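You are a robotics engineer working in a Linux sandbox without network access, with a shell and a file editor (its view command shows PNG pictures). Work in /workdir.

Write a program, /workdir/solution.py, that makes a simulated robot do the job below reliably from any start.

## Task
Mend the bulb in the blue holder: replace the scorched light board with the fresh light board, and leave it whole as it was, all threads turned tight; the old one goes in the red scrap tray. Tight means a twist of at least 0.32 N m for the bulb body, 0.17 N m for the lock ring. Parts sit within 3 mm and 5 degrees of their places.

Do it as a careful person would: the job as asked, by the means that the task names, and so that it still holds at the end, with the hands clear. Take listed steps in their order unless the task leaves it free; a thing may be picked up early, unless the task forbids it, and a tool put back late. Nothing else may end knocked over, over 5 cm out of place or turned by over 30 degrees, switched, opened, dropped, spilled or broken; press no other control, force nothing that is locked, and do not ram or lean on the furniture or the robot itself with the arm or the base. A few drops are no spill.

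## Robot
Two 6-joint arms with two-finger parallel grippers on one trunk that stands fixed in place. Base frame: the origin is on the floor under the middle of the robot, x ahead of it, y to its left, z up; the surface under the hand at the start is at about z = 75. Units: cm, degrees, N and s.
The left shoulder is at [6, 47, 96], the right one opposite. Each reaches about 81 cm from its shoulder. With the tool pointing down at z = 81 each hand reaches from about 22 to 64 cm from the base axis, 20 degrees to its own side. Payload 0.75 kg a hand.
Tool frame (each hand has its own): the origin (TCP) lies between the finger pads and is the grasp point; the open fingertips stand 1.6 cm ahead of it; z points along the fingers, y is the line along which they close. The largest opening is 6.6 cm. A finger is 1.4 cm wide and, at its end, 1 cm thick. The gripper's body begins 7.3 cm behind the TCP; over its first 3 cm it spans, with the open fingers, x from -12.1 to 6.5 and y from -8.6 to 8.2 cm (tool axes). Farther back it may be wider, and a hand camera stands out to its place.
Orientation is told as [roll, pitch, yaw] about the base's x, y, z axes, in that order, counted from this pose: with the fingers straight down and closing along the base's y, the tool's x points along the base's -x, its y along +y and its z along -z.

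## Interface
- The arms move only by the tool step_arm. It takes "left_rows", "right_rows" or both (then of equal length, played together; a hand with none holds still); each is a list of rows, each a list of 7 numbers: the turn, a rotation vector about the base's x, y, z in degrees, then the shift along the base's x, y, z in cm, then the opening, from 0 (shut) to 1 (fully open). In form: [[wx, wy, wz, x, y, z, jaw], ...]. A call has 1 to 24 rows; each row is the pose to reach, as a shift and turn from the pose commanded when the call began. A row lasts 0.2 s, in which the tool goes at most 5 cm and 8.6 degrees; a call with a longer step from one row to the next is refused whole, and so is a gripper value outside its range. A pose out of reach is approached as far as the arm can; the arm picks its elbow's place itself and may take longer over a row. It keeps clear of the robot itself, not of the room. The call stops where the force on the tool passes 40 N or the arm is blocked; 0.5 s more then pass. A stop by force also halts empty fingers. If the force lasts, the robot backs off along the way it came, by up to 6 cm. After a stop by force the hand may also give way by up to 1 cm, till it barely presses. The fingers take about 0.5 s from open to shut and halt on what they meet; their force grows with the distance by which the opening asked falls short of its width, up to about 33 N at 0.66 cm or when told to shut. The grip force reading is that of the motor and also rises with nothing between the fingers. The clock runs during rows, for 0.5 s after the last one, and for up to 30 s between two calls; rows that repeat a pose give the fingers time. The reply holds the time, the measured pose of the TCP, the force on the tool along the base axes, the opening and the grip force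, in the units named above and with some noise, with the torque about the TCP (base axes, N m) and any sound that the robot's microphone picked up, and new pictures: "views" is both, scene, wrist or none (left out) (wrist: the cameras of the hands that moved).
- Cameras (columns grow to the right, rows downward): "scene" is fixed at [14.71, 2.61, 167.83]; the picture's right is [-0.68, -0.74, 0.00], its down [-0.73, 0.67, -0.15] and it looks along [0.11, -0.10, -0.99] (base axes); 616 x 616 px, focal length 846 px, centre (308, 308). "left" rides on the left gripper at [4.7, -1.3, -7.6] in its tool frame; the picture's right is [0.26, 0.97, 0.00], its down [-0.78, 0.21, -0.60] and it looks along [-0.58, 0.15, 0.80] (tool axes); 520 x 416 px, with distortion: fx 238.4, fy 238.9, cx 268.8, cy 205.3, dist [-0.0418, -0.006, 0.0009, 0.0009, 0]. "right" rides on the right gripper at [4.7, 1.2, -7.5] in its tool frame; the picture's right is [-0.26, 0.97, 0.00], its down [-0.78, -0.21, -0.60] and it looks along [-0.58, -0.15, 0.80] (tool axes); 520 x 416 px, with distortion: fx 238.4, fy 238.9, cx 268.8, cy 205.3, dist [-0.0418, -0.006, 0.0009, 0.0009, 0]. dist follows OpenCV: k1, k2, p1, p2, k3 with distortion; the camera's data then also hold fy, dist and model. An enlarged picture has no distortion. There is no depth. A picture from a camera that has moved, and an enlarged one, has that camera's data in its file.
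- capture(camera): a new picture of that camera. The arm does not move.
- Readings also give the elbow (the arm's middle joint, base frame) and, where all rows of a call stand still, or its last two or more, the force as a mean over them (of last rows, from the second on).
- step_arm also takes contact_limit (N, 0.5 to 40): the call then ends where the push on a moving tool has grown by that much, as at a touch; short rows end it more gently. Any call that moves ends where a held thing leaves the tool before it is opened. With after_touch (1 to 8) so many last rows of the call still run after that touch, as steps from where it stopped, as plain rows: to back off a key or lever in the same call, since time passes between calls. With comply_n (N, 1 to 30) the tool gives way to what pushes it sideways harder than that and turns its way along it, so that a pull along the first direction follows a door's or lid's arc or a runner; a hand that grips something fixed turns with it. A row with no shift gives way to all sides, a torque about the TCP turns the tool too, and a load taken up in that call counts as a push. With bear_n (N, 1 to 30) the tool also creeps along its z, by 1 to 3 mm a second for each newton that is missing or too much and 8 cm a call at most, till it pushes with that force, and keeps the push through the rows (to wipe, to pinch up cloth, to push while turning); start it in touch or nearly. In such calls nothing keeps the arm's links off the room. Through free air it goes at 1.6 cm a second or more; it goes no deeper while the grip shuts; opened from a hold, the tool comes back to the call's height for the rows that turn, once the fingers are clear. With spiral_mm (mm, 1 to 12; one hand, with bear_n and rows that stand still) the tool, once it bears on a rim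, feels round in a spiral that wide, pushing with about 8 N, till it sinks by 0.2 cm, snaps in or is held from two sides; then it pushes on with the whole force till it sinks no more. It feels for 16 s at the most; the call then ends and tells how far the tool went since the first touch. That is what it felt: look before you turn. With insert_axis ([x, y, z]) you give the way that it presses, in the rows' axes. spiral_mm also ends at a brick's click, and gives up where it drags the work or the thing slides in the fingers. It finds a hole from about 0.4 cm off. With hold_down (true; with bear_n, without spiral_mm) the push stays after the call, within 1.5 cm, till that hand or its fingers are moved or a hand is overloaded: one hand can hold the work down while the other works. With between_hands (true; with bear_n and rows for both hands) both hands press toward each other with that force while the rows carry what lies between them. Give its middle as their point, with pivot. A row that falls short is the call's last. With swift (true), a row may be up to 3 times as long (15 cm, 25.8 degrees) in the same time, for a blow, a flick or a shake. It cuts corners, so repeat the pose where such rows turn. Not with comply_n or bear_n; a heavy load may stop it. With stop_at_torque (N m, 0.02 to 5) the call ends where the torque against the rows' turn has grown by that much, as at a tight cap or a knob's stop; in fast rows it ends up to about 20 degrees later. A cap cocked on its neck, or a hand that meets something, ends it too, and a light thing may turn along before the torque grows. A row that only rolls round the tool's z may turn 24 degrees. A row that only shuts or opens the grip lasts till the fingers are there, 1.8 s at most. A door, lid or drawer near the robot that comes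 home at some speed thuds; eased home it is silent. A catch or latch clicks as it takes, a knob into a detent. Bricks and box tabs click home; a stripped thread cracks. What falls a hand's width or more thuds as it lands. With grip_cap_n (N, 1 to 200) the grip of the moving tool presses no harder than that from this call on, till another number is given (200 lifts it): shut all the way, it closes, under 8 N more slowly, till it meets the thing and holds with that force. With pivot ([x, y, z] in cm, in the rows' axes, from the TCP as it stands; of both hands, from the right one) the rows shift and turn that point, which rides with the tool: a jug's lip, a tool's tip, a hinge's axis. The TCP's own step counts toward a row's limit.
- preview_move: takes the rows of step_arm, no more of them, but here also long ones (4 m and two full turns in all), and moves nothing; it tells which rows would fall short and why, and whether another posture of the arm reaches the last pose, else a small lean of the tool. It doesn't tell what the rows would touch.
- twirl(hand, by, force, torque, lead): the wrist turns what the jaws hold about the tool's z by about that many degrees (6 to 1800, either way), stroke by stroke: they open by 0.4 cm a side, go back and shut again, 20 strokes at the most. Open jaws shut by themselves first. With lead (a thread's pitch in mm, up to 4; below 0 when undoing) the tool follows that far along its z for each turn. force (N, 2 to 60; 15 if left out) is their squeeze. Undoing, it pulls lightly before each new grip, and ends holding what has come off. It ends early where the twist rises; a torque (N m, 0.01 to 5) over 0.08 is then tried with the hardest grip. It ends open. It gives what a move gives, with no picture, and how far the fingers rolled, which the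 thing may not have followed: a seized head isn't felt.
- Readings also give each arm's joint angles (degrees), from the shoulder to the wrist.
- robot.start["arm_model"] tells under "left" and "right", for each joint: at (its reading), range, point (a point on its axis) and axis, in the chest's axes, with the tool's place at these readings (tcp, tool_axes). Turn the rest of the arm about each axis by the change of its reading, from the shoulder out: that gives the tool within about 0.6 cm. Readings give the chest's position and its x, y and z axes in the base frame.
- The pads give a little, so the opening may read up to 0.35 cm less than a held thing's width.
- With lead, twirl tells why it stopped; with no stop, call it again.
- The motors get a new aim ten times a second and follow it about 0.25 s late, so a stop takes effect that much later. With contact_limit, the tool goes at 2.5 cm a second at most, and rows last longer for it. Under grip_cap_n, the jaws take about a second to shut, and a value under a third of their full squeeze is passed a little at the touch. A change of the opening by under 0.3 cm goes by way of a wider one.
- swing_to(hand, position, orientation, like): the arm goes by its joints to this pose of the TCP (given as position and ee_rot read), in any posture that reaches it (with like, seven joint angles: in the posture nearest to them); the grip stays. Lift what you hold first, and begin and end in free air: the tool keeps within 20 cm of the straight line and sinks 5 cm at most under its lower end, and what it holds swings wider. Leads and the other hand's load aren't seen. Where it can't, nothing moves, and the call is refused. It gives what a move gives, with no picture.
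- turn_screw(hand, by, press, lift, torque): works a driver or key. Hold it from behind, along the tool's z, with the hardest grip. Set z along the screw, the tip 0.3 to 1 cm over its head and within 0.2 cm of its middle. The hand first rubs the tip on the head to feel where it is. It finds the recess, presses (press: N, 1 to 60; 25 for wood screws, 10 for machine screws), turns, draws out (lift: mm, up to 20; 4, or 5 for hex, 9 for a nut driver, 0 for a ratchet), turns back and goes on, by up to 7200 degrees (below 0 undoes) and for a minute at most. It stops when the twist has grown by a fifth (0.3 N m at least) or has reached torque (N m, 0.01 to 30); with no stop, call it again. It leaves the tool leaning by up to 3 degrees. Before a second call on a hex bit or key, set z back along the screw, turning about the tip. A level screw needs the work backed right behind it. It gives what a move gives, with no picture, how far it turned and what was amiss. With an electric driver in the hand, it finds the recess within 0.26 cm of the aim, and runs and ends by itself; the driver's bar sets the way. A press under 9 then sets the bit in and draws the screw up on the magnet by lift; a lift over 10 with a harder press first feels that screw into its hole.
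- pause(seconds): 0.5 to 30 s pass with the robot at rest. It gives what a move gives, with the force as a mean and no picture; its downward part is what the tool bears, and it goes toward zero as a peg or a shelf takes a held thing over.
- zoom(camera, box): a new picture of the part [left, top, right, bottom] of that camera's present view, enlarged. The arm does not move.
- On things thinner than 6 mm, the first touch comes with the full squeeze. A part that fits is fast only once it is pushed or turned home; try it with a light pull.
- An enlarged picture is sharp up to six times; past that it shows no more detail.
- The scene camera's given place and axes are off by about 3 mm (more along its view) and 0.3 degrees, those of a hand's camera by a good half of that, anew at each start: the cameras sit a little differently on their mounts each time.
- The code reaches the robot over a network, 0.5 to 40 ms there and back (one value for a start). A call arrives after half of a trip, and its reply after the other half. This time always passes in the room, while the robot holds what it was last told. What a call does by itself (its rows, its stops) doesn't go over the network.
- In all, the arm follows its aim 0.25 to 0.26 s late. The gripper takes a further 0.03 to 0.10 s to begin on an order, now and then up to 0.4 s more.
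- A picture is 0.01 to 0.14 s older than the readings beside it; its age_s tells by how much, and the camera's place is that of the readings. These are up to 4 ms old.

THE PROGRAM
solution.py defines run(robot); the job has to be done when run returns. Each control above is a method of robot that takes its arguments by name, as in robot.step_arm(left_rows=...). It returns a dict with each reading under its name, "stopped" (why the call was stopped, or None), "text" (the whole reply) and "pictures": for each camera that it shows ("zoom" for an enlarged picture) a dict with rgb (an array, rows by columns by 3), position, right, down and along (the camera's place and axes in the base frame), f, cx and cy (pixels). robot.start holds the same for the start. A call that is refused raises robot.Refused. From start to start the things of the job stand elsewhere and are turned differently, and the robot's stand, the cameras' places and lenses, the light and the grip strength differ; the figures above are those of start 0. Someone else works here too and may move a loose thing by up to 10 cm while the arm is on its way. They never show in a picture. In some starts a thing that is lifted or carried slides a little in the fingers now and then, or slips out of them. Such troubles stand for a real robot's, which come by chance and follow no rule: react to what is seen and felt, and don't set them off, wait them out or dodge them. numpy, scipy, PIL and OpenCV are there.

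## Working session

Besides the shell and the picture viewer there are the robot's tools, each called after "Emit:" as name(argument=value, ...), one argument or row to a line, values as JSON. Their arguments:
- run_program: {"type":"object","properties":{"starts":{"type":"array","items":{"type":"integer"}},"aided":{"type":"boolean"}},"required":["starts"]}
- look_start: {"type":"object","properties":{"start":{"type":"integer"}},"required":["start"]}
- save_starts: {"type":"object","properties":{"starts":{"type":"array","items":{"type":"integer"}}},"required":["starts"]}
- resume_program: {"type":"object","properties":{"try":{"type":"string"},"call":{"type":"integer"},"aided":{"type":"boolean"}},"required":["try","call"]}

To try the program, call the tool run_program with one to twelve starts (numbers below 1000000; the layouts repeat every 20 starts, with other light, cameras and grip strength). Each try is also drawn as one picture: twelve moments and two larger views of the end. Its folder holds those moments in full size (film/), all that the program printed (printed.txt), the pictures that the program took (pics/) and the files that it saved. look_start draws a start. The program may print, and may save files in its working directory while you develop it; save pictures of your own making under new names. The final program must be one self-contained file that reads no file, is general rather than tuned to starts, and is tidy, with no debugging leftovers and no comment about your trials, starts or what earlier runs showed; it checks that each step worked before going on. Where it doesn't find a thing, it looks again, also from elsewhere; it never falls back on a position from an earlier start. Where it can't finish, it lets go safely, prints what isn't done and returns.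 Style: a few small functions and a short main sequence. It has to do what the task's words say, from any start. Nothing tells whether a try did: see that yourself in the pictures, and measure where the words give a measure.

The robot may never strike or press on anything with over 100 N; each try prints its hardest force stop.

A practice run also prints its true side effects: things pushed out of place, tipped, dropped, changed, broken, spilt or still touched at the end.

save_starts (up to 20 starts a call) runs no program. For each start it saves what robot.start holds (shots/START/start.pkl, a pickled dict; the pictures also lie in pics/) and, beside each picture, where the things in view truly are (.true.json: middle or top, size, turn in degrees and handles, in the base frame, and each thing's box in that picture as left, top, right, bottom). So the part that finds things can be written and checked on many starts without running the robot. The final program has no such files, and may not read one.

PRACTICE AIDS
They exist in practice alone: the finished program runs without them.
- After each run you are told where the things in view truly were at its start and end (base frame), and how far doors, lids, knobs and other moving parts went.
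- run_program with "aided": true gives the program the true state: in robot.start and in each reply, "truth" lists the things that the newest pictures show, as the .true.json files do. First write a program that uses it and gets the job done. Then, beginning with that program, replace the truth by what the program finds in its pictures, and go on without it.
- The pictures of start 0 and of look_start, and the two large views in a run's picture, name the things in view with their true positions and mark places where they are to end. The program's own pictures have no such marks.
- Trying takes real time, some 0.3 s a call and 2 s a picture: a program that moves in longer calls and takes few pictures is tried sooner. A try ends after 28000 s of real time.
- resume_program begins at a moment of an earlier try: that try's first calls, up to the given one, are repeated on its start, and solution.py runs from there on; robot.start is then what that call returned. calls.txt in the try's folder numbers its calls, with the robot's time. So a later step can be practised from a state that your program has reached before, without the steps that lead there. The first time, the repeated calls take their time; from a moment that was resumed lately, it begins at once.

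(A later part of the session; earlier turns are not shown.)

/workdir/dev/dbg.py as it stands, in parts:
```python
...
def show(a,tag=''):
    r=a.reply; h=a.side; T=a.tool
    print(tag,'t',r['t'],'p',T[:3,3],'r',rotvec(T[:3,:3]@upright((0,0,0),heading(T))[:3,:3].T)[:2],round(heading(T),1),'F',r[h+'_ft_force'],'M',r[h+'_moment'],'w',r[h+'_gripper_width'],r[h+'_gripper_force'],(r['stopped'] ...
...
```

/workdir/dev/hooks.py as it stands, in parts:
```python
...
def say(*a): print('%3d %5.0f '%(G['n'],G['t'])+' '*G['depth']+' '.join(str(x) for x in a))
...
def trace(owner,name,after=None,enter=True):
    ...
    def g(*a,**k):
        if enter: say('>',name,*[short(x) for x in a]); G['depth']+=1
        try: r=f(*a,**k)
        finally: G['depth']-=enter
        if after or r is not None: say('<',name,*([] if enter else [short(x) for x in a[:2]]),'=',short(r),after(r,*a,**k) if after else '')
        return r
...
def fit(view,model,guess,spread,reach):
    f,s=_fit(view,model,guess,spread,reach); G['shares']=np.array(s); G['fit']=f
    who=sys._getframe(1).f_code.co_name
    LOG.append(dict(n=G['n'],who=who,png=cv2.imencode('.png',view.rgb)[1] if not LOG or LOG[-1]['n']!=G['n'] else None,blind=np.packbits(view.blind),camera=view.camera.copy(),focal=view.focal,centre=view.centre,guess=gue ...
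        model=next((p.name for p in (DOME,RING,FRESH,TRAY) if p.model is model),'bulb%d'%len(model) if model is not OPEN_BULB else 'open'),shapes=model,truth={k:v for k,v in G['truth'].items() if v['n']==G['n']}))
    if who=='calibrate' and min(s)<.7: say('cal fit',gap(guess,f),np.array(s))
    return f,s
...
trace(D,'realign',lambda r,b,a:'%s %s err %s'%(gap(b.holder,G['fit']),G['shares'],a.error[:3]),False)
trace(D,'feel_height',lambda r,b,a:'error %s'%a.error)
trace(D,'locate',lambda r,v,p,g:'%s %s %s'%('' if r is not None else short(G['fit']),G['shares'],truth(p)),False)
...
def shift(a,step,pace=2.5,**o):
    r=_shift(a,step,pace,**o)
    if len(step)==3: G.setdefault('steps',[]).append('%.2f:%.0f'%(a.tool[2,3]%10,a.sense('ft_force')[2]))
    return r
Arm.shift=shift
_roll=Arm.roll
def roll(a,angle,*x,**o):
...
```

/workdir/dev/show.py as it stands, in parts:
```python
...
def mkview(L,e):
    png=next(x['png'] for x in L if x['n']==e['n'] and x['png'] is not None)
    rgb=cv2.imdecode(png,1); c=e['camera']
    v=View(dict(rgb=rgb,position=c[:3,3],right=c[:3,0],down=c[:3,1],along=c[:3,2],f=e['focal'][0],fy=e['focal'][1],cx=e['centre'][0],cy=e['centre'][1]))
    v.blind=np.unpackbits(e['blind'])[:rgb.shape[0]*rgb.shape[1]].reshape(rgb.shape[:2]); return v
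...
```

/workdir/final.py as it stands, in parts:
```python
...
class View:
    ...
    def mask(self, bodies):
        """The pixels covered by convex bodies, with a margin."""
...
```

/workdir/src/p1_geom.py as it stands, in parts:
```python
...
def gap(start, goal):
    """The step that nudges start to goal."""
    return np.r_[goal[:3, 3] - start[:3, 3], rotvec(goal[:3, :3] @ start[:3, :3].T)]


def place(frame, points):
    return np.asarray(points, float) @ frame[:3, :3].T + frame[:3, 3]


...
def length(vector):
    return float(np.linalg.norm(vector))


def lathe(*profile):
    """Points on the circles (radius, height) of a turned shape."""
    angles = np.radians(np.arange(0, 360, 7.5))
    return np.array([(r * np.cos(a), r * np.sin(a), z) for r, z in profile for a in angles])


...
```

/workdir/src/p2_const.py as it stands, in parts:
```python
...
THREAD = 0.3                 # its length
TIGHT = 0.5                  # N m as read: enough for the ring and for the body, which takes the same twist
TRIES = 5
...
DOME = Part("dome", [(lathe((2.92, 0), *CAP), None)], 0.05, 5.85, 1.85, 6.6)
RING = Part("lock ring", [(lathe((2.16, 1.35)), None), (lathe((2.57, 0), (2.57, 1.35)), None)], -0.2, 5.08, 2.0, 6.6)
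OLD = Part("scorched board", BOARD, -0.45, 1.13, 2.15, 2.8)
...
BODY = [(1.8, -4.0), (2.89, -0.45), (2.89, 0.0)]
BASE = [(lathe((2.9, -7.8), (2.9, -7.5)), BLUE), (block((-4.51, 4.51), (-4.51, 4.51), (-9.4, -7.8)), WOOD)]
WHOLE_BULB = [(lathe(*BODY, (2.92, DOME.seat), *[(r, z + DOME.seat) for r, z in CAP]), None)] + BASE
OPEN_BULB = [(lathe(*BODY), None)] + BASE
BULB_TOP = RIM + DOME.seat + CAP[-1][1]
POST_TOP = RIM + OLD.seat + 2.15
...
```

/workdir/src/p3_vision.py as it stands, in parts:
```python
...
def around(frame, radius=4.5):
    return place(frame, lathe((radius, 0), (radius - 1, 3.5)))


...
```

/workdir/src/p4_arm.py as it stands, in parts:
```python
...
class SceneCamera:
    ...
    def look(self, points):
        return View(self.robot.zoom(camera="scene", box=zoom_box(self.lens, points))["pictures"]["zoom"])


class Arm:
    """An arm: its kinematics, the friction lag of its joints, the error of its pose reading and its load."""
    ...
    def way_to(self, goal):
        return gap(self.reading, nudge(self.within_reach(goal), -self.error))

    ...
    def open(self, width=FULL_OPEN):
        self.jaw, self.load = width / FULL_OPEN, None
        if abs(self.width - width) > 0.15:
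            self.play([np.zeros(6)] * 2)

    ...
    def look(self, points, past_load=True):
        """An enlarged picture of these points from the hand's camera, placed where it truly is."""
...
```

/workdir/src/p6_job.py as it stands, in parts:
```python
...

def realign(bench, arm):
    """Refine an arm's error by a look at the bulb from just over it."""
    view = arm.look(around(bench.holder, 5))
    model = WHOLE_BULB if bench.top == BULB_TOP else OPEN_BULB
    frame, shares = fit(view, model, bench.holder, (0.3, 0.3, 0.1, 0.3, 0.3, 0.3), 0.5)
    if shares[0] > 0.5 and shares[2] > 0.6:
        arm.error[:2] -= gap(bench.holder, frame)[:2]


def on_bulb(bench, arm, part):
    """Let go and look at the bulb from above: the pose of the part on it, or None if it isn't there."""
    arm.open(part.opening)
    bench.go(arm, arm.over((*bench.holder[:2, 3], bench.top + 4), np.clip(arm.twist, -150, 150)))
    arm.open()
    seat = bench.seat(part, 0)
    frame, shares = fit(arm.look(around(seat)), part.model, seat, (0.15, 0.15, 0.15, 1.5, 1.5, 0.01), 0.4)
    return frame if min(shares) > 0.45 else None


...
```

```bash
cd /workdir; cat > dev/log.sh <<'E'
# usage: log.sh run [from-call] [to-call]
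grep -v '^\s*$' runs/$1/printed.txt | awk -v a=${2:-0} -v b=${3:-99999} '($1+0>=a && $1+0<=b) || $1 !~ /^[0-9]+$/' | sed -E 's/ +/ /g; s/\[ /[/g; s/ \]/]/g; s/= None //; s/ \(0\)$//' | cut -c1-${W:-230}
E
sh dev/log.sh 024_start0 60 | head -120
```

```text
 62 60 < realign right [0.08 0.11 -0.01 -0.13 -0.19 -0.67] [0.74 1. 0.98] err [0.14 -0.21 -0.52]
 66 64 HEARD pop
 66 64 < take_hold right = True tool [36.16 -5.17 86.69] t0.1 tw3 F[0.2 1. -0.5] Mz0.00 w5.76 TRUE [36. -4.5 84.6] t0 y-90.0
 73 69 creep [87.39 25 0.15] True 6.71:-3 6.74:-4 6.84:-5 7.01:-4 7.13:-4 7.23:-6 7.43:-4 | tool [36.12 -5.06 87.43] t0.2 tw3 F[0.3 1. -3.9] Mz0.04 w5.76 TRUE [36. -4.4 85.4] t0 y-90.0
 74 70 > park right [right]
 74 70 < free_spot [right] = [28.65 -13.67 75.] room 4.6 stretch [-54.5]
 77 75 > set_down right [28.65 -13.67 75.] -94.21
 78 75 < check_load right = True held [0.05 -0.01 0.08 -0.12 2.69 -0.] [0.82] -> [28.57 -13.62 80.8] t2.5 TRUE [28.5 -13.1 80.8] t2 y124.0
 85 82 creep [76.33] False 7.25:3 7.07:2 7.02:6 6.99:10 6.90:13 | tool [28.61 -13.46 76.9] t2.6 tw-144 F[-3.3 -3.8 13.] Mz0.03 w5.77 TRUE [28.4 -12.9 75.1] t1 y124.0
 87 84 < set_down = True 
 87 84 > take_off right lock ring
 92 89 < realign right [-0.17 -0.32 0.04 1.47 -0.99 -0.61] [0.48 0.94 0.97] err [0.14 -0.21 -0.52]
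 95 92 < take_hold right = True tool [36.18 -5.06 86.18] t0.2 tw-157 F[-0.8 -1.7 6.1] Mz0.08 w5.02 TRUE [36. -4.5 84.2] t0 y-90.0
 96 94 roll -20 tool [36.13 -5.04 86.19] t0.1 tw-138 F[-7.7 -10.5 1.8] Mz-0.24 w5.02 aimtilt 1.4 TRUE [36. -4.5 84.2] t0 y-72.0 (0) 
 97 98 roll -300 tool [36.29 -5.11 86.24] t0.3 tw163 F[1.1 0.5 6.6] Mz0.01 w5.01 aimtilt 1.7 TRUE [36. -4.5 84.3] t0 y-132.0 (0) 
102 106 < take_hold right = True tool [36.15 -5.18 86.33] t0.1 tw-157 F[-2. -3.1 3.4] Mz-0.02 w5.08 TRUE [36. -4.5 84.3] t0 y-132.0
103 108 roll -20 tool [36.16 -5.18 86.34] t0.1 tw-137 F[-3.8 -3.9 4.] Mz-0.08 w5.08 aimtilt 0.6 TRUE [36. -4.5 84.3] t0 y-113.0 (0) 
104 112 roll -300 tool [36.15 -5.22 86.38] t0.3 tw163 F[0.3 2.4 3.3] Mz-0.04 w5.08 aimtilt 0.9 TRUE [36. -4.5 84.4] t0 y-173.0 (0) 
109 120 < take_hold right = True tool [36.16 -5.13 86.49] t0.1 tw-157 F[-2.5 -3.3 4.] Mz-0.01 w5.08 TRUE [36. -4.5 84.4] t0 y-173.0
110 121 roll -20 tool [36.14 -5.12 86.5] t0.1 tw-138 F[-2.9 -4.4 4.9] Mz-0.03 w5.08 aimtilt 0.7 TRUE [36. -4.5 84.4] t0 y-154.0 (0) 
111 126 roll -300 tool [36.2 -5.2 86.52] t0.3 tw162 F[-0.4 -1.4 1.9] Mz0.00 w5.08 aimtilt 0.9 TRUE [36. -4.5 84.5] t1 y146.0 (0) 
115 129 creep [87.22 10 0.15] True 7.09:-1 7.12:-3 7.14:-2 7.22:-4 | tool [36.24 -5.09 87.22] t0.2 tw162 F[3. 3.4 -4.2] Mz-0.03 w5.08 TRUE [36. -4.4 85.2] t1 y146.0
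116 130 > park right [right]
116 130 < free_spot [right] = [27.65 -23.17 75.] room 4.3 stretch [-76.9]
119 136 > set_down right [27.65 -23.17 75.] 27.73
120 136 < check_load right = True held [-0.1 0.01 -0.04 -0.13 1.65 0.] [0.5 0.62] -> [27.73 -23.15 80.7] t1.8 TRUE [27.6 -22.8 80.9] t2 y-37.0
127 143 creep [76.36] False 7.29:2 7.08:2 6.83:3 6.82:8 6.75:13 | tool [27.42 -23.21 76.75] t1.8 tw-10 F[-3.2 -2.2 12.7] Mz-0.01 w5.08 TRUE [27.1 -22.6 75.] t1 y-37.0
129 146 < set_down = True 
129 146 > take_off left scorched board
135 156 < realign left [0.01 0.05 0.03 0.07 -0.08 -0.] [0.93 0.96 0.99] err [-0.27 -1.27 0.11]
138 159 < take_hold left = True tool [36.16 -5.19 86.15] t4.0 tw1 F[4.2 -9.5 7.8] Mz0.03 w1.13 TRUE [36. -4.5 83.92] t0 y-90.0
142 162 HEARD pop
147 166 creep [86.85 25 0.15] True 6.16:4 6.16:-1 6.17:-3 6.21:-2 6.39:-2 6.49:-2 6.50:-2 6.52:-2 6.89:-2 | tool [36.2 -5.11 86.89] t3.7 tw1 F[-6.3 10.3 -2.2] Mz-0.01 w1.13 TRUE [36. -4.4 84.72] t0 y-90.0
148 167 > scrap 
151 170 < locate scrap tray = [39.25 10.71 75.75] t0.8 [0.65] TRUE [39.3 11.3 75.] t0 y-108.0
151 170 > set_down left [39.25 10.71 75.40] -17.59
152 170 < check_load left = True held [0.15 -0. -0.09 0.7 9.47 0.02] [0.57 0.83] -> [39.53 10.46 86.3] t5.4 TRUE [39.5 11.3 86.02] t1 y-47.0
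160 178 creep [76.85] False 7.89:5 7.83:5 7.68:7 7.63:8 7.62:12 7.60:15 | tool [39.21 10.66 77.6] t9.9 tw41 F[-4.3 4.9 15.2] Mz0.07 w1.14 TRUE [39.2 11.4 75.42] t0 y-49.0
162 181 < set_down = True 
163 181 < locate scorched board = [39.27 10.61 75.46] t0.9 [0.96 0.99] TRUE [39.2 11.4 75.42] t0 y-48.0
163 181 > press_in fresh board 0.80
163 181 > fetch right fresh board
171 192 < locate fresh board = [33.38 -18.68 74.9] t0.7 [0.88 1.] TRUE [33.1 -18.3 75.02] t0 y46.0
173 194 < locate fresh board = [33.5 -18.78 74.79] t1.4 [0.9 0.95] TRUE [33.1 -18.3 75.02] t0 y46.0
177 197 creep [76.94] True 7.02:3 6.97:2 | tool [33.46 -18.86 76.97] t0.1 tw-42 F[-0.1 -2.2 2.1] Mz0.08 w2.77 
179 200 < fetch = True 
183 204 < check_load right = True held [-0.07 -0.02 -0.05 -0.22 -1.54 -0.] [0.9 0.96] -> [35.83 -4.99 86.03] t1.4 TRUE [35.7 -4.3 86.02] t2 y102.0
184 204 < realign right [0.02 -0.06 0.03 -0.28 0.33 -0.6] [0.98 1. 0.98] err [0.12 -0.15 -0.52]
186 205 < check_load right = True held [-0.06 -0.02 -0.08 -0.12 -0.87 -0.] [0.57 1.] -> [36.25 -5.11 86.04] t0.4 TRUE [36.1 -4.5 86.02] t1 y102.0
187 205 < realign right [-0.04 0.05 0.03 -0.05 -0.18 -0.58] [0.78 1. 0.98] err [0.16 -0.2 -0.52]
193 210 HEARD snap
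193 210 creep [85.64 16 0.15 snap] False 6.68:2 6.43:2 6.30:3 6.14:2 6.06:5 | tool [36.16 -5.15 86.06] t0.9 tw3 F[2.3 3.3 5.3] Mz0.02 w1.11 TRUE [36. -4.5 83.92] t1 y102.0
198 214 < on_bulb right = [36.19 -5.21 83.97] t0.2 fit [0.04 -0.04 0.02 -0.2 -0.07 -0.] [0.96 0.88] TRUE [36. -4.5 83.92] t0 y102.0
198 214 > screw_on 
198 214 > fetch right lock ring
202 218 < locate lock ring = [27.51 -22.94 74.67] t1.1 [0.63 0.58] TRUE [27.2 -22.6 75.] t0 y-37.0
204 220 < locate lock ring = [27.59 -23. 74.68] t1.4 [0.6 0.63] TRUE [27.2 -22.6 75.] t0 y-37.0
208 224 creep [76.68] True 6.75:3 6.67:3 | tool [27.6 -23.05 76.67] t0.4 tw-9 F[0.7 0.3 2.9] Mz0.07 w6.58 
210 226 < fetch = True 
214 232 < check_load right = True held [-0.02 -0.02 -0.21 0.99 -0.42 0.] [0.36 0.69] -> [36.06 -5.14 88.] t1.0 TRUE [36. -4.4 87.9] t2 y136.0
215 232 < realign right [-0.11 -0.11 0.06 -0.05 0.01 -0.4] [0.84 1. 0.98] err [0.26 -0.08 -0.52]
217 234 < check_load right = True held [-0.01 -0.02 -0.26 1.98 -0.23 -0.] [0.44 0.56] -> [36.2 -5.16 86.3] t1.0 TRUE [36. -4.5 86.2] t1 y136.0
218 234 < realign right [-0.19 -0.01 0.16 0.54 -1.66 -0.75] [0.62 0.94 0.99] err [0.45 -0.08 -0.52]
226 240 creep [85.77 8 0.15] False 6.51:2 6.22:2 6.19:4 6.18:6 6.17:7 6.13:10 | tool [36.34 -5.11 86.13] t2.1 tw151 F[1.4 0.4 9.9] Mz0.00 w5.12 TRUE [36. -4.5 84.5] t0 y134.0
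227 241 roll 30 tool [36.34 -5.08 86.08] t2.1 tw122 F[-1.5 -1. 9.2] Mz0.09 w5.09 aimtilt 0.4 TRUE [36. -4.5 84.4] t0 y105.0 (0) 
227 241 > tighten right
234 247 < take_hold right = True tool [36.22 -5.24 86.36] t0.1 tw163 F[2.8 3. 6.6] Mz0.02 w5.07 TRUE [36. -4.5 84.4] t0 y106.0
236 254 roll 300 tool [36.5 -5.34 86.14] t0.6 tw-137 F[2. 1.3 5.8] Mz0.04 w5.06 aimtilt 0.6 TRUE [36. -4.5 84.3] t0 y167.0 (0) 
245 265 < take_hold right = True tool [36.22 -5.23 86.28] t0.1 tw163 F[-2.5 -3.2 2.8] Mz-0.03 w5.07 TRUE [36. -4.5 84.3] t0 y143.0
247 271 roll 286 tool [36.54 -5.34 86.11] t0.6 tw-122 F[1.3 -1.5 5.1] Mz0.03 w5.07 aimtilt 0.3 TRUE [36. -4.5 84.2] t0 y-143.0 (0) 
257 282 < take_hold right = True tool [36.32 -5.18 86.23] t0.5 tw163 F[-0.2 -3.3 2.8] Mz0.02 w5.04 TRUE [36. -4.5 84.2] t0 y-158.0
264 287 roll 8 tool [36.3 -5.06 86.22] t0.4 tw117 F[-5. -6.5 0.5] Mz0.19 w5.04 aimtilt 1.6 TRUE [36. -4.5 84.2] t0 y156.0 (0) BODY -89.0
265 288 roll 8 tool [36.31 -5.04 86.22] t0.5 tw109 F[0.5 -2.6 4.1] Mz0.32 w5.04 aimtilt 1.5 TRUE [36. -4.5 84.2] t0 y148.0 (0) BODY -89.0
266 289 roll 3 tool [36.31 -5.03 86.22] t0.5 tw106 F[-1.6 -2.2 2.9] Mz0.36 w5.04 aimtilt 1.6 TRUE [36. -4.5 84.2] t0 y145.0 (0) BODY -89.0
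267 290 roll 3 tool [36.31 -5.03 86.22] t0.6 tw104 F[0. -2.1 3.3] Mz0.38 w5.04 aimtilt 1.6 TRUE [36. -4.5 84.2] t0 y143.0 (0) BODY -89.0
268 290 roll 3 tool [36.31 -5.02 86.22] t0.6 tw101 F[-0.7 -2.8 3.1] Mz0.38 w5.04 aimtilt 1.5 TRUE [36. -4.5 84.2] t0 y140.0 (0) BODY -89.0
269 291 roll 3 tool [36.32 -5.01 86.22] t0.6 tw98 F[-2.9 -3. 2.] Mz0.41 w5.04 aimtilt 1.5 TRUE [36. -4.5 84.2] t0 y137.0 (0) BODY -89.0
270 292 roll 3 tool [36.3 -4.98 86.22] t0.6 tw96 F[0.8 -2.1 3.9] Mz0.65 w5.00 aimtilt 1.5 TRUE [36. -4.5 84.2] t0 y137.0 (0) BODY -89.0
270 292 < tighten = True 
274 295 < on_bulb right = [36.42 -5.11 84.28] t0.7 fit [0.27 0.06 0.08 -0.55 -0.39 0.] [0.48 0.73] TRUE [36. -4.5 84.2] t0 y137.0
274 295 > take_off right lock ring
279 300 < realign right [0.16 -0.17 0.09 1.34 -0.89 -0.48] [0.51 0.91 0.85] err [0.29 0.1 -0.52]
282 304 < take_hold right = True tool [36.25 -5.1 86.22] t0.3 tw-156 F[-3.7 -5.4 0.8] Mz-0.02 w5.06 TRUE [36. -4.5 84.2] t0 y137.0
283 306 roll -20 tool [36.3 -5.09 86.22] t0.3 tw-138 F[-3.6 -3.9 0.9] Mz-0.23 w5.04 aimtilt 1.1 TRUE [36. -4.5 84.2] t0 y153.0 (0) BODY -89.0
284 310 roll -300 tool [36.2 -4.99 86.28] t0.4 tw163 F[-3.5 -3.2 4.8] Mz-0.07 w5.03 aimtilt 1.5 TRUE [36. -4.5 84.3] t0 y92.0 (0) BODY -89.0
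289 318 < take_hold right = True tool [36.19 -5.15 86.31] t0.3 tw-157 F[-4. -5.9 0.4] Mz-0.10 w5.06 TRUE [36. -4.5 84.3] t0 y93.0
290 320 roll -20 tool [36.29 -5.14 86.35] t0.4 tw-138 F[-2.9 -5. 2.] Mz-0.08 w5.06 aimtilt 1.1 TRUE [36. -4.5 84.3] t0 y112.0 (0) BODY -89.0
291 325 roll -300 tool [36.14 -4.99 86.41] t0.2 tw162 F[-0.5 -2. 3.5] Mz-0.08 w5.05 aimtilt 1.2 TRUE [36. -4.5 84.4] t0 y50.0 (0) BODY -89.0
298 334 < take_hold right = True tool [36.21 -5.14 86.48] t0.1 tw-157 F[1.3 3. 6.9] Mz-0.02 w5.10 TRUE [36. -4.5 84.4] t0 y50.0
299 336 roll -20 tool [36.32 -5.15 86.51] t0.1 tw-137 F[1.9 1.7 5.1] Mz0.01 w5.10 aimtilt 1.1 TRUE [36. -4.5 84.4] t0 y70.0 (0) BODY -89.0
300 340 roll -300 tool [36.44 -5.23 86.62] t0.1 tw163 F[-1.4 -2.1 0.8] Mz-0.04 w5.10 aimtilt 1.1 TRUE [36.4 -4.7 84.6] t1 y9.0 (0) BODY -89.0
304 343 creep [87.32 10 0.15] True 6.69:-4 6.95:-3 7.22:-1 7.41:-3 | tool [36.39 -5.26 87.41] t0.1 tw163 F[3.1 4.7 -2.8] Mz0.02 w5.10 TRUE [36.3 -4.7 85.4] t1 y9.0
307 345 < check_load right = True held [0.27 -0.01 -0.05 0.47 1.42 0.] [0.38 0.72] -> [36.32 -4.94 88.31] t1.5 TRUE [36.1 -4.5 88.2] t1 y0.0
308 345 < realign right [-0.16 0.12 0.01 0.41 -1.49 -0.46] [0.51 0.88 0.99] err [0.45 -0.02 -0.52]
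311 348 < check_load right = True held [0.26 -0.01 -0.04 1.44 1.13 0.01] [0.45 0.67] -> [36.09 -5.12 86.14] t0.9 TRUE [35.7 -4.6 86.] t2 y-1.0
312 348 < realign right [-0.01 0.05 0.06 0.6 -1.43 -0.65] [0.48 0.94 0.99] err [0.45 -0.02 -0.52]
320 354 creep [86.02 8 0.15] False 6.62:3 6.47:2 6.44:8 | tool [35.96 -5.29 86.44] t1.9 tw152 F[1.2 1.9 8.2] Mz0.02 w5.10 TRUE [35.8 -4.7 84.4] t2 y-1.0
321 356 roll 30 tool [36.06 -5. 86.45] t1.0 tw123 F[1.4 3. 2.5] Mz0.16 w5.10 aimtilt 0.1 TRUE [36. -4.5 84.4] t0 y-30.0 (0) BODY -89.0
321 356 > tighten right
326 361 < take_hold right = True tool [36.21 -5.19 86.59] t0.1 tw163 F[4.1 4.4 -1.] Mz-0.01 w5.10 TRUE [36. -4.5 84.5] t0 y-29.0
328 367 roll 300 tool [36.47 -5.27 86.36] t0.6 tw-136 F[-1.8 -2.7 1.1] Mz-0.01 w5.10 aimtilt 0.5 TRUE [36. -4.5 84.3] t0 y32.0 (0) BODY -89.0
337 378 < take_hold right = True tool [36.13 -5.26 86.53] t0.2 tw163 F[1.4 1.7 -3.9] Mz0.01 w5.10 TRUE [36. -4.5 84.3] t0 y9.0
339 384 roll 287 tool [36.56 -5.32 86.34] t0.7 tw-124 F[0.7 -0.5 7.3] Mz0.03 w5.06 aimtilt 0.4 TRUE [36. -4.5 84.2] t0 y80.0 (0) BODY -89.0
350 396 < take_hold right = True tool [36.14 -5.24 86.07] t0.1 tw163 F[-2.5 -3.9 2.7] Mz0.00 w5.05 TRUE [36. -4.5 84.2] t0 y40.0
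354 399 roll 8 tool [36.07 -5.12 86.08] t0.1 tw140 F[-1.5 -2.9 1.5] Mz0.21 w5.05 aimtilt 0.8 TRUE [36. -4.5 84.2] t0 y18.0 (0) BODY -89.0
355 399 roll 3 tool [36.07 -5.11 86.08] t0.0 tw138 F[-0.9 -1.6 1.6] Mz0.26 w5.05 aimtilt 0.8 TRUE [36. -4.5 84.2] t0 y15.0 (0) BODY -89.0
356 400 roll 3 tool [36.07 -5.09 86.08] t0.0 tw135 F[-0.7 0.8 2.7] Mz0.33 w5.05 aimtilt 0.7 TRUE [36. -4.5 84.2] t0 y13.0 (0) BODY -89.0
357 401 roll 3 tool [36.07 -5.07 86.07] t0.1 tw133 F[2.6 4.7 4.1] Mz0.46 w5.05 aimtilt 0.7 TRUE [36. -4.5 84.2] t0 y10.0 (0) BODY -89.0
358 402 roll 3 tool [36.06 -5.05 86.09] t0.0 tw130 F[-1.7 -1.9 0.5] Mz0.46 w5.05 aimtilt 0.7 TRUE [36. -4.5 84.2] t0 y8.0 (0) BODY -89.0
359 402 roll 3 tool [36.07 -5.04 86.09] t0.1 tw128 F[-0.7 -0.8 1.1] Mz0.54 w5.05 aimtilt 0.7 TRUE [36. -4.5 84.2] t0 y5.0 (0) BODY -89.0
359 402 < tighten = True 
363 405 < on_bulb right = [36.39 -5.08 84.22] t2.5 fit [0.25 0.1 0.02 -2.31 -1.01 0.] [0.69 0.61] TRUE [36. -4.5 84.2] t0 y5.0
363 405 > take_off right lock ring
368 411 < realign right [0.16 -0.12 0.07 1.46 -0.91 -0.64] [0.5 0.92 0.91] err [0.45 -0.02 -0.52]
370 413 < take_hold right = True tool [36.39 -5.23 86.08] t0.2 tw-157 F[1.6 0.8 5.8] Mz0.04 w5.08 TRUE [36. -4.5 84.2] t0 y5.0
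371 415 roll -20 tool [36.44 -5.24 86.09] t0.3 tw-138 F[-0.8 -1.4 1.6] Mz-0.09 w5.08 aimtilt 0.5 TRUE [36. -4.5 84.2] t0 y24.0 (0) BODY -89.0
372 419 roll -300 tool [36.32 -5.15 86.15] t0.1 tw162 F[1.5 2. 6.5] Mz-0.01 w5.07 aimtilt 0.6 TRUE [36. -4.5 84.3] t0 y-37.0 (0) BODY -89.0
378 428 < take_hold right = True tool [36.33 -5.4 86.2] t0.1 tw-157 F[-2.8 -4.9 2.3] Mz-0.03 w5.08 TRUE [36. -4.5 84.3] t0 y-40.0
379 429 roll -20 tool [36.49 -5.42 86.22] t0.1 tw-137 F[0. -0.7 2.6] Mz-0.06 w5.08 aimtilt 0.6 TRUE [36. -4.5 84.3] t0 y-21.0 (0) 
380 434 roll -300 tool [36.36 -5.11 86.3] t0.2 tw163 F[1.3 2.5 -0.6] Mz-0.06 w4.99 aimtilt 0.4 TRUE [36. -4.5 84.4] t0 y-87.0 (0) 
```

```bash
cd /workdir; cat > dev/re.py <<'E'
import sys
sys.argv=sys.argv[:2]; run_=sys.argv[1]
__name__='x'; exec(open('/workdir/dev/show.py').read())
np.set_printoptions(precision=2,suppress=True,linewidth=200)
L=pickle.load(open(f'/workdir/runs/{run_}/log.pkl','rb'))
H={'dome':('milky dome',2.1),'lock ring':('lock ring',.7),'fresh board':('fresh light board',1.08)}
for i,e in enumerate(L):
    if e['who']!='realign': continue
    v=mkview(L,e); hold=e['guess']
    v.blind|=v.mask([place(hold,lathe(*BODY,(2.9,1.3)))])
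    f,s=fit(v,BASE,hold,(.3,.3,.1,.3,.3,1),.5); g=gap(hold,f)
    out='%d rim %s | plate %s %s'%(e['n'],gap(hold,e['fit'])[:2],g,np.array(s))
    p=L[i-1]
    if p['who']=='check_load' and p['n']==e['n']-1:
        k,h=H[p['model']]; t=p['truth'].get(k); b=p['truth'].get('bulb body') or e['truth'].get('bulb body')
        if t and b:
            est=(e['camera']@np.linalg.inv(p['camera'])@p['fit'])[:3,3]-hold[:3,3]
            out+=' %s true err %s'%(p['model'],est[:2]-(np.array(t['centre'])-b['centre'])[:2])
    print(out)
E
python3 dev/re.py 024_start0; python3 dev/show.py 024_start0 92 218 312 671 274 187
```

```text
Traceback (most recent call last):
  File "/workdir/dev/re.py", line 3, in <module>
    __name__='x'; exec(open('/workdir/dev/show.py').read())
  File "<string>", line 1, in <module>
  File "/workdir/dev/re.py", line 3, in <module>
    __name__='x'; exec(open('/workdir/dev/show.py').read())
  File "<string>", line 2, in <module>
  File "<string>", line 1, in <module>
AttributeError: module 'x' has no attribute 'compile' (consider renaming '/workdir/dev/re.py' if it has the same name as a library you intended to import)
Traceback (most recent call last):
  File "/workdir/dev/show.py", line 1, in <module>
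    import sys,pickle
  File "/workdir/dev/re.py", line 3, in <module>
    __name__='x'; exec(open('/workdir/dev/show.py').read())
  File "<string>", line 2, in <module>
  File "<string>", line 1, in <module>
AttributeError: module 'x' has no attribute 'compile' (consider renaming '/workdir/dev/re.py' if it has the same name as a library you intended to import)
```

View /workdir/pics/show.png

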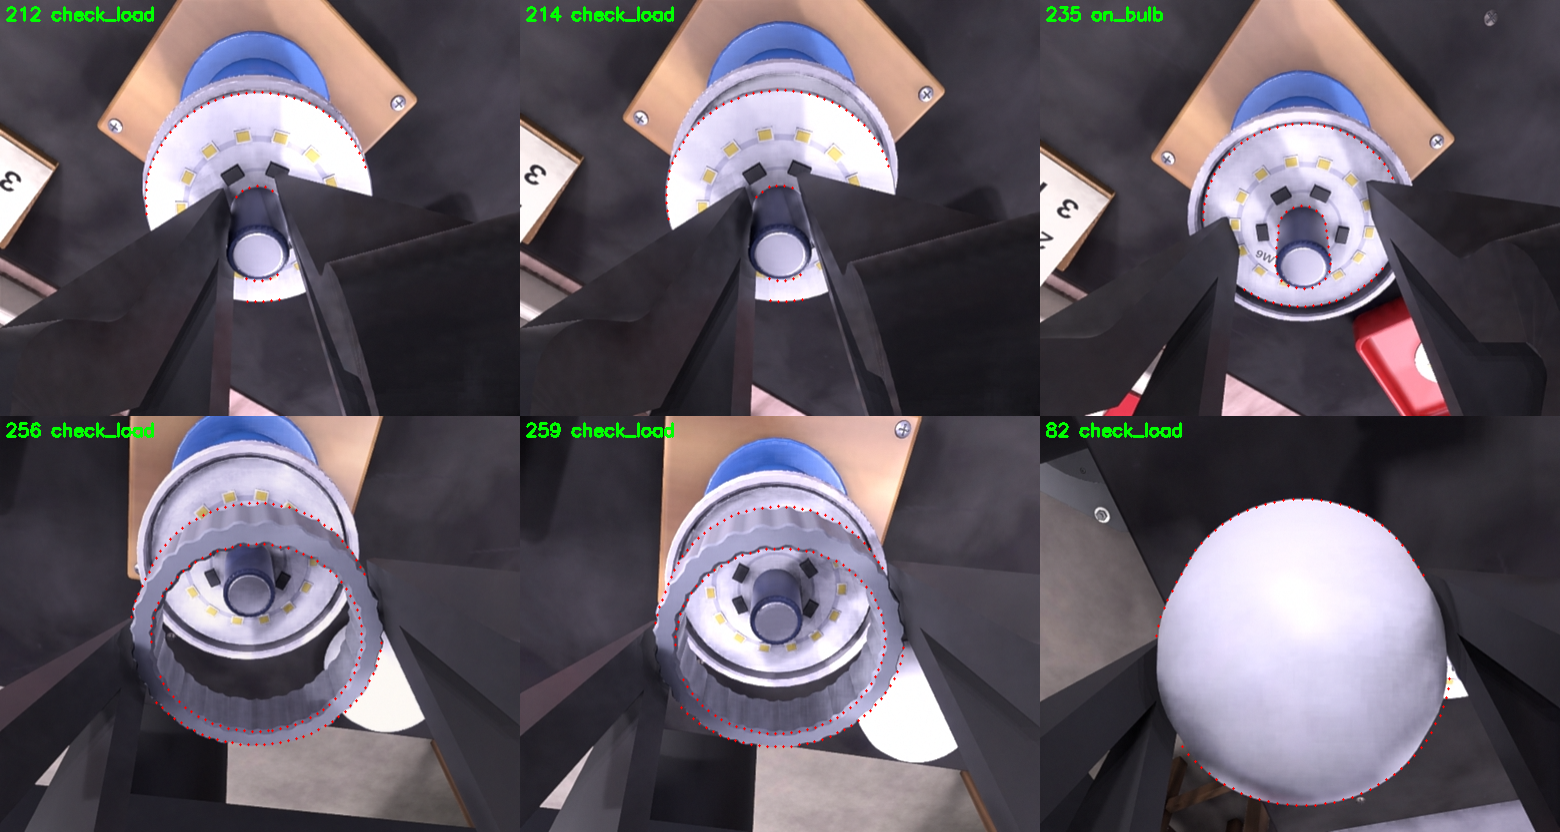

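```bash
cd /workdir; mv dev/re.py dev/align.py; rm -rf dev/__pycache__; python3 dev/align.py 024_start0; python3 dev/show.py 024_start0 92 218 312 671 274 187
```

```text
62 rim [0.08 0.11] | plate [ 0.11  0.1  -0.01 -0.03  0.04 -0.81] [1.   0.98]
92 rim [-0.17 -0.32] | plate [-0.04 -0.09  0.01 -0.04 -0.09 -0.82] [1.   0.99]
135 rim [0.01 0.05] | plate [ 0.03  0.05  0.01  0.06  0.1  -0.02] [0.96 0.99]
184 rim [ 0.02 -0.06] | plate [-0.02 -0.1   0.02 -0.03  0.06 -0.75] [1.   0.98] fresh board true err [-0.02 -0.01]
187 rim [-0.04  0.05] | plate [-0.    0.04  0.03 -0.02  0.04 -0.68] [1.   0.99] fresh board true err [0.   0.07]
215 rim [-0.11 -0.11] | plate [-0.11 -0.12  0.05  0.02  0.01 -0.47] [1.   0.98] lock ring true err [-0.09 -0.07]
218 rim [-0.19 -0.01] | plate [ 0.05  0.07  0.17  0.02 -0.16 -0.86] [1.   0.98] lock ring true err [0.05 0.02]
279 rim [ 0.16 -0.17] | plate [ 0.28  0.03  0.   -0.04 -0.13 -0.79] [0.94 0.99]
308 rim [-0.16  0.12] | plate [ 0.06  0.18  0.04  0.04 -0.1  -0.52] [0.94 0.99] lock ring true err [0.07 0.23]
312 rim [-0.01  0.05] | plate [ 0.19  0.13  0.07  0.05 -0.18 -0.75] [0.96 0.99] lock ring true err [0.25 0.16]
368 rim [ 0.16 -0.12] | plate [ 0.28  0.09  0.02 -0.02 -0.12 -0.88] [0.92 0.98]
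399 rim [-0.03  0.06] | plate [ 0.21  0.11  0.04  0.04 -0.04 -0.4 ] [0.96 0.98] lock ring true err [0.23 0.15]
402 rim [0.06 0.07] | plate [ 0.28  0.16  0.14  0.05 -0.19 -0.79] [0.9  0.99] lock ring true err [0.23 0.15]
458 rim [ 0.15 -0.13] | plate [ 0.27  0.07  0.   -0.03 -0.12 -0.85] [0.94 0.99]
486 rim [ 0.04 -0.05] | plate [ 0.22  0.05  0.04  0.03 -0.04 -0.48] [0.92 0.99] lock ring true err [0.19 0.11]
489 rim [0.06 0.02] | plate [ 0.21  0.12  0.08  0.04 -0.05 -0.82] [0.94 0.99] lock ring true err [0.27 0.11]
559 rim [ 0.14 -0.12] | plate [ 0.25  0.09 -0.01 -0.03 -0.12 -0.81] [0.96 0.98]
568 rim [ 0.14 -0.11] | plate [ 0.25  0.08 -0.01 -0.03 -0.12 -0.82] [0.94 0.98]
595 rim [ 0.12 -0.09] | plate [ 0.25  0.02  0.01  0.03 -0.13 -0.33] [0.92 0.99] lock ring true err [0.2  0.09]
598 rim [0.01 0.04] | plate [ 0.18  0.14  0.03  0.03 -0.02 -0.87] [0.96 0.99] lock ring true err [0.18 0.18]
668 rim [0.16 0.2 ] | plate [ 0.16  0.2   0.05 -0.03 -0.   -0.61] [1.   0.98] dome true err [0.06 0.16]
671 rim [0.31 0.18] | plate [ 0.31  0.18  0.02 -0.03  0.02 -0.99] [1.   0.98] dome true err [0.24 0.29]
```

View /workdir/pics/show.png

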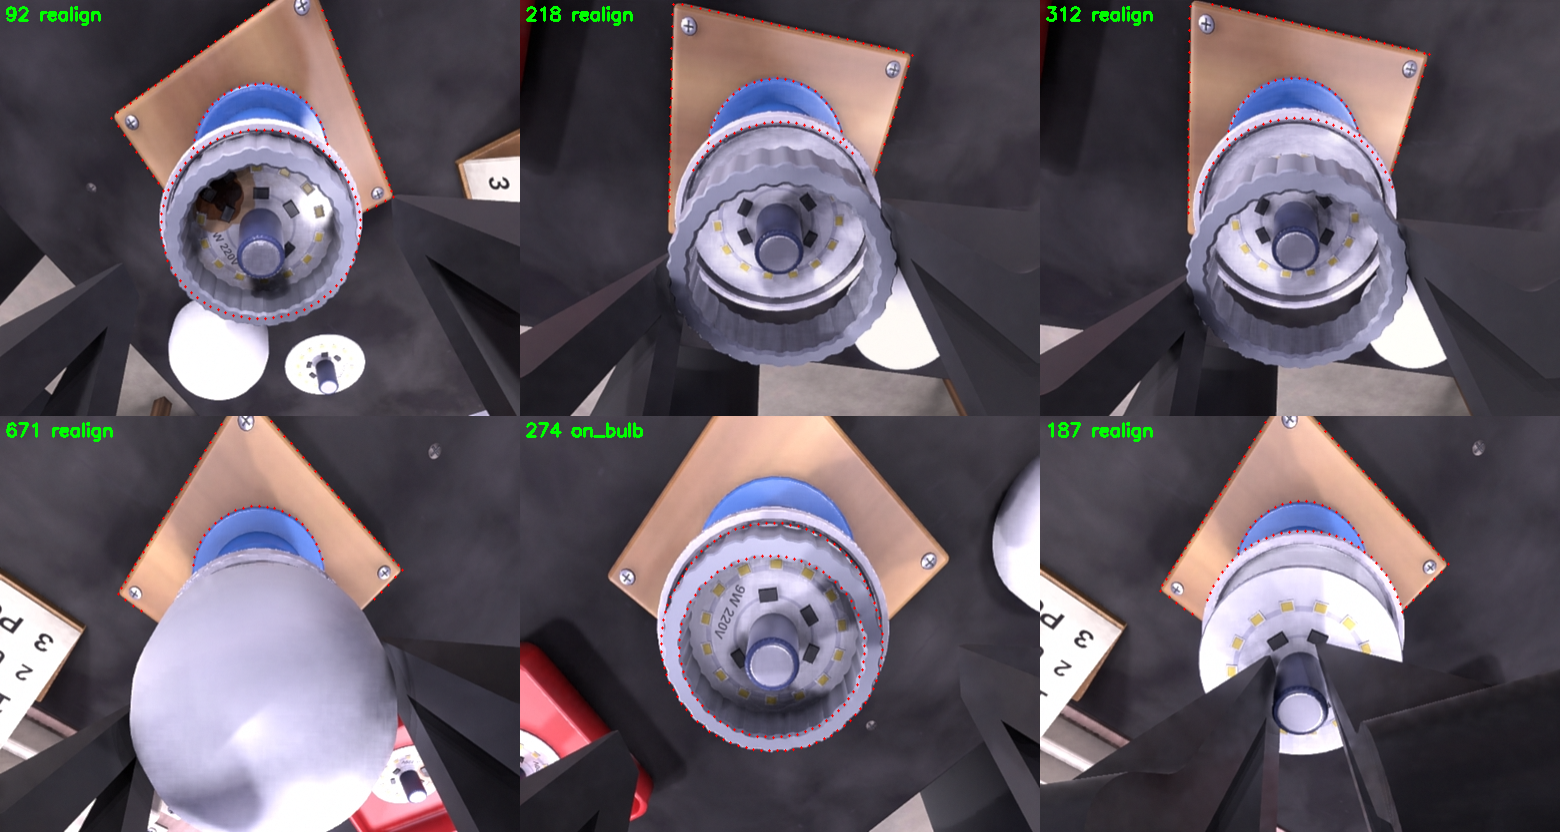

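```bash
cd /workdir; cat > dev/ed.py <<'E'
def sub(path, a, b):
    s=open(path).read(); assert s.count(a)==1,(path,a,s.count(a)); open(path,'w').write(s.replace(a,b))
def between(path,a,b,new):
    s=open(path).read(); i=s.index(a); j=s.index(b,i); open(path,'w').write(s[:i]+new+s[j:])
G,C,V,A,B,J,H=['/workdir/'+p for p in 'src/p1_geom.py src/p2_const.py src/p3_vision.py src/p4_arm.py src/p5_bench.py src/p6_job.py dev/hooks.py'.split()]
E
python3 - <<'E'
exec(open('/workdir/dev/ed.py').read())
sub(C,'-0.2, 5.08, 2.0, 6.6)','-0.2, 5.08, 2.2, 6.6)')
sub(C,'OPEN_BULB = [(lathe(*BODY), None)] + BASE\n','')
sub(C,'TIGHT = 0.5  ','TIGHT = 0.58 ')
between(J,'def realign','def on_bulb','''def realign(bench, arm):
    """Refine an arm's error by a look at the holder's foot from just over the bulb."""
    view = arm.look(around(bench.holder, 5))
    view.blind |= view.mask([place(bench.holder, lathe(*BODY, (2.95, 1.5)))])
    frame, shares = fit(view, BASE, bench.holder, (0.3, 0.3, 0.1, 0.3, 0.3, 1), 0.6)
    if min(shares) > 0.6:
        arm.error[:2] -= gap(bench.holder, frame)[:2]


''')
sub(J,'''    arm.open()
    seat =''','''    arm.open()
    realign(bench, arm)
    seat =''')
sub(J,'else 3)','else 2.5)')
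sub(H," if model is not OPEN_BULB else 'open')",")")
sub(H,"_roll=Arm.roll","""_settle=Arm.settle
def settle(a,goal,within=.1,pace=2.):
    G['miss']=[]; G['goal']=goal; _settle(a,goal,within,pace); G['goal']=None
    if len(G['miss'])>VERB: say('settle',within,' '.join(G['miss']))
Arm.settle=settle
VERB=2
_roll=Arm.roll""")
sub(H,"    if len(step)==3: G.set","    if G.get('goal') is not None: m=a.way_to(G['goal']); G['miss'].append('(%.0f %.0f %.0f|%.1f)'%(*(100*m[:3]),length(m[3:])))\n    if len(step)==3: G.set")
sub(H,"trace(D,'feel_height'","""_grip=Arm.grip
def grip(a,*x):
    t=a.tool; lag=a.lag.copy(); r=_grip(a,*x); g=gap(t,a.tool)
    if length(g[:3])>.15: say('grip moved',g,'lag',lag)
    return r
Arm.grip=grip
trace(D,'feel_height'""")
E
sh dev/mk.sh
```

```text
(no output)
```

Emit:
run_program(
  starts=[6],
  aided=true,
)

```text
start 6: the program ran to its end; ended at 410 s after 372 calls; force stops 5, the hardest at 58 N; side effects: none; picture: runs/025_start6/film.png
truly, at the start (base frame, cm): fresh light board middle [45.5, -20.4, 76.1], turned -33.0 degrees; milky dome middle [46.0, -4.5, 86.6], turned -90.0 degrees; red scrap tray top [43.9, 11.6, 75.4], turned -75.0 degrees; red scrap tray middle [43.9, 11.6, 76.1], turned -75.0 degrees; spring stand iron plug middle [63.7, -14.0, 80.1], turned 90.0 degrees; short stand iron plug middle [63.7, -8.0, 80.1], turned 90.0 degrees; iron strip switch middle [63.6, -2.5, 78.1], turned to -12.0 degrees (shut -12.0, open 12.0)
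truly, at the end (base frame, cm): bulb body middle [46.0, -4.5, 80.8], turned -90.0 degrees; fresh light board middle [46.0, -4.5, 85.0], turned -20.0 degrees; milky dome middle [46.0, -4.5, 86.6], turned -97.0 degrees; scorched light board middle [44.4, 11.5, 76.5], turned 1.0 degrees; red scrap tray top [44.1, 11.4, 75.4], turned -75.0 degrees; red scrap tray middle [44.1, 11.4, 76.1], turned -75.0 degrees
truly, parts that move: iron strip switch turns from -12 (shut) to 12 (open) degrees: -12 at the start, -12 to -12 on the way, -12 at the end
= True 
348   390  < check_load right = True held [ 0.25 -0.02 -0.31 -0.19  2.76 -0.  ] [0.78] -> [45.92 -4.65 87.02] t1.2 TRUE [45.8 -4.7 86.9] t1 y-97.0 (0)
349   390  < realign  right = None [-0.01  0.    0.05 -0.03  0.01 -0.06] [1.   0.98] err [-0.06  0.47 -0.09]
352   392  < check_load right = True held [ 0.25 -0.02 -0.31 -0.26  2.91 -0.  ] [0.8] -> [46.14 -4.5  86.45] t0.1 TRUE [46.  -4.5 86.4] t3 y-97.0 (0)
353   392  < realign  right = None [ 0.06  0.02  0.03 -0.03  0.03 -0.11] [1.   0.99] err [-0.12  0.45 -0.09]
356   395  settle 0.06 (6 -11 7|0.4) (2 -13 -4|0.3) (1 -3 -8|0.3)
366   403  HEARD snap
366   403  creep [85.68 16 0.15 snap] False 6.64:-0 6.57:0 6.58:-3 6.60:0 6.55:-0 6.55:0 6.26:1 6.11:7 6.16:5 6.03:11 | tool [46.16 -4.35 86.03] t4.2 tw4 F[ 3.5  3.7 11.4] Mz0.06 w5.78 TRUE [46.  -4.5 84.5] t0 y-97.0 (0)
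370   406  < realign  right = None [-0.01 -0.03 -0.03 -0.    0.09  0.05] [1.   0.98] err [-0.11  0.48 -0.09]
371   406  < on_bulb  right = [45.99 -4.55 84.43] t2.1 fit [-0.03 -0.01 -0.02 -1.26  1.68  0.  ] [0.94] TRUE [46.  -4.5 84.5] t0 y-97.0 (0)
372   410 END
```

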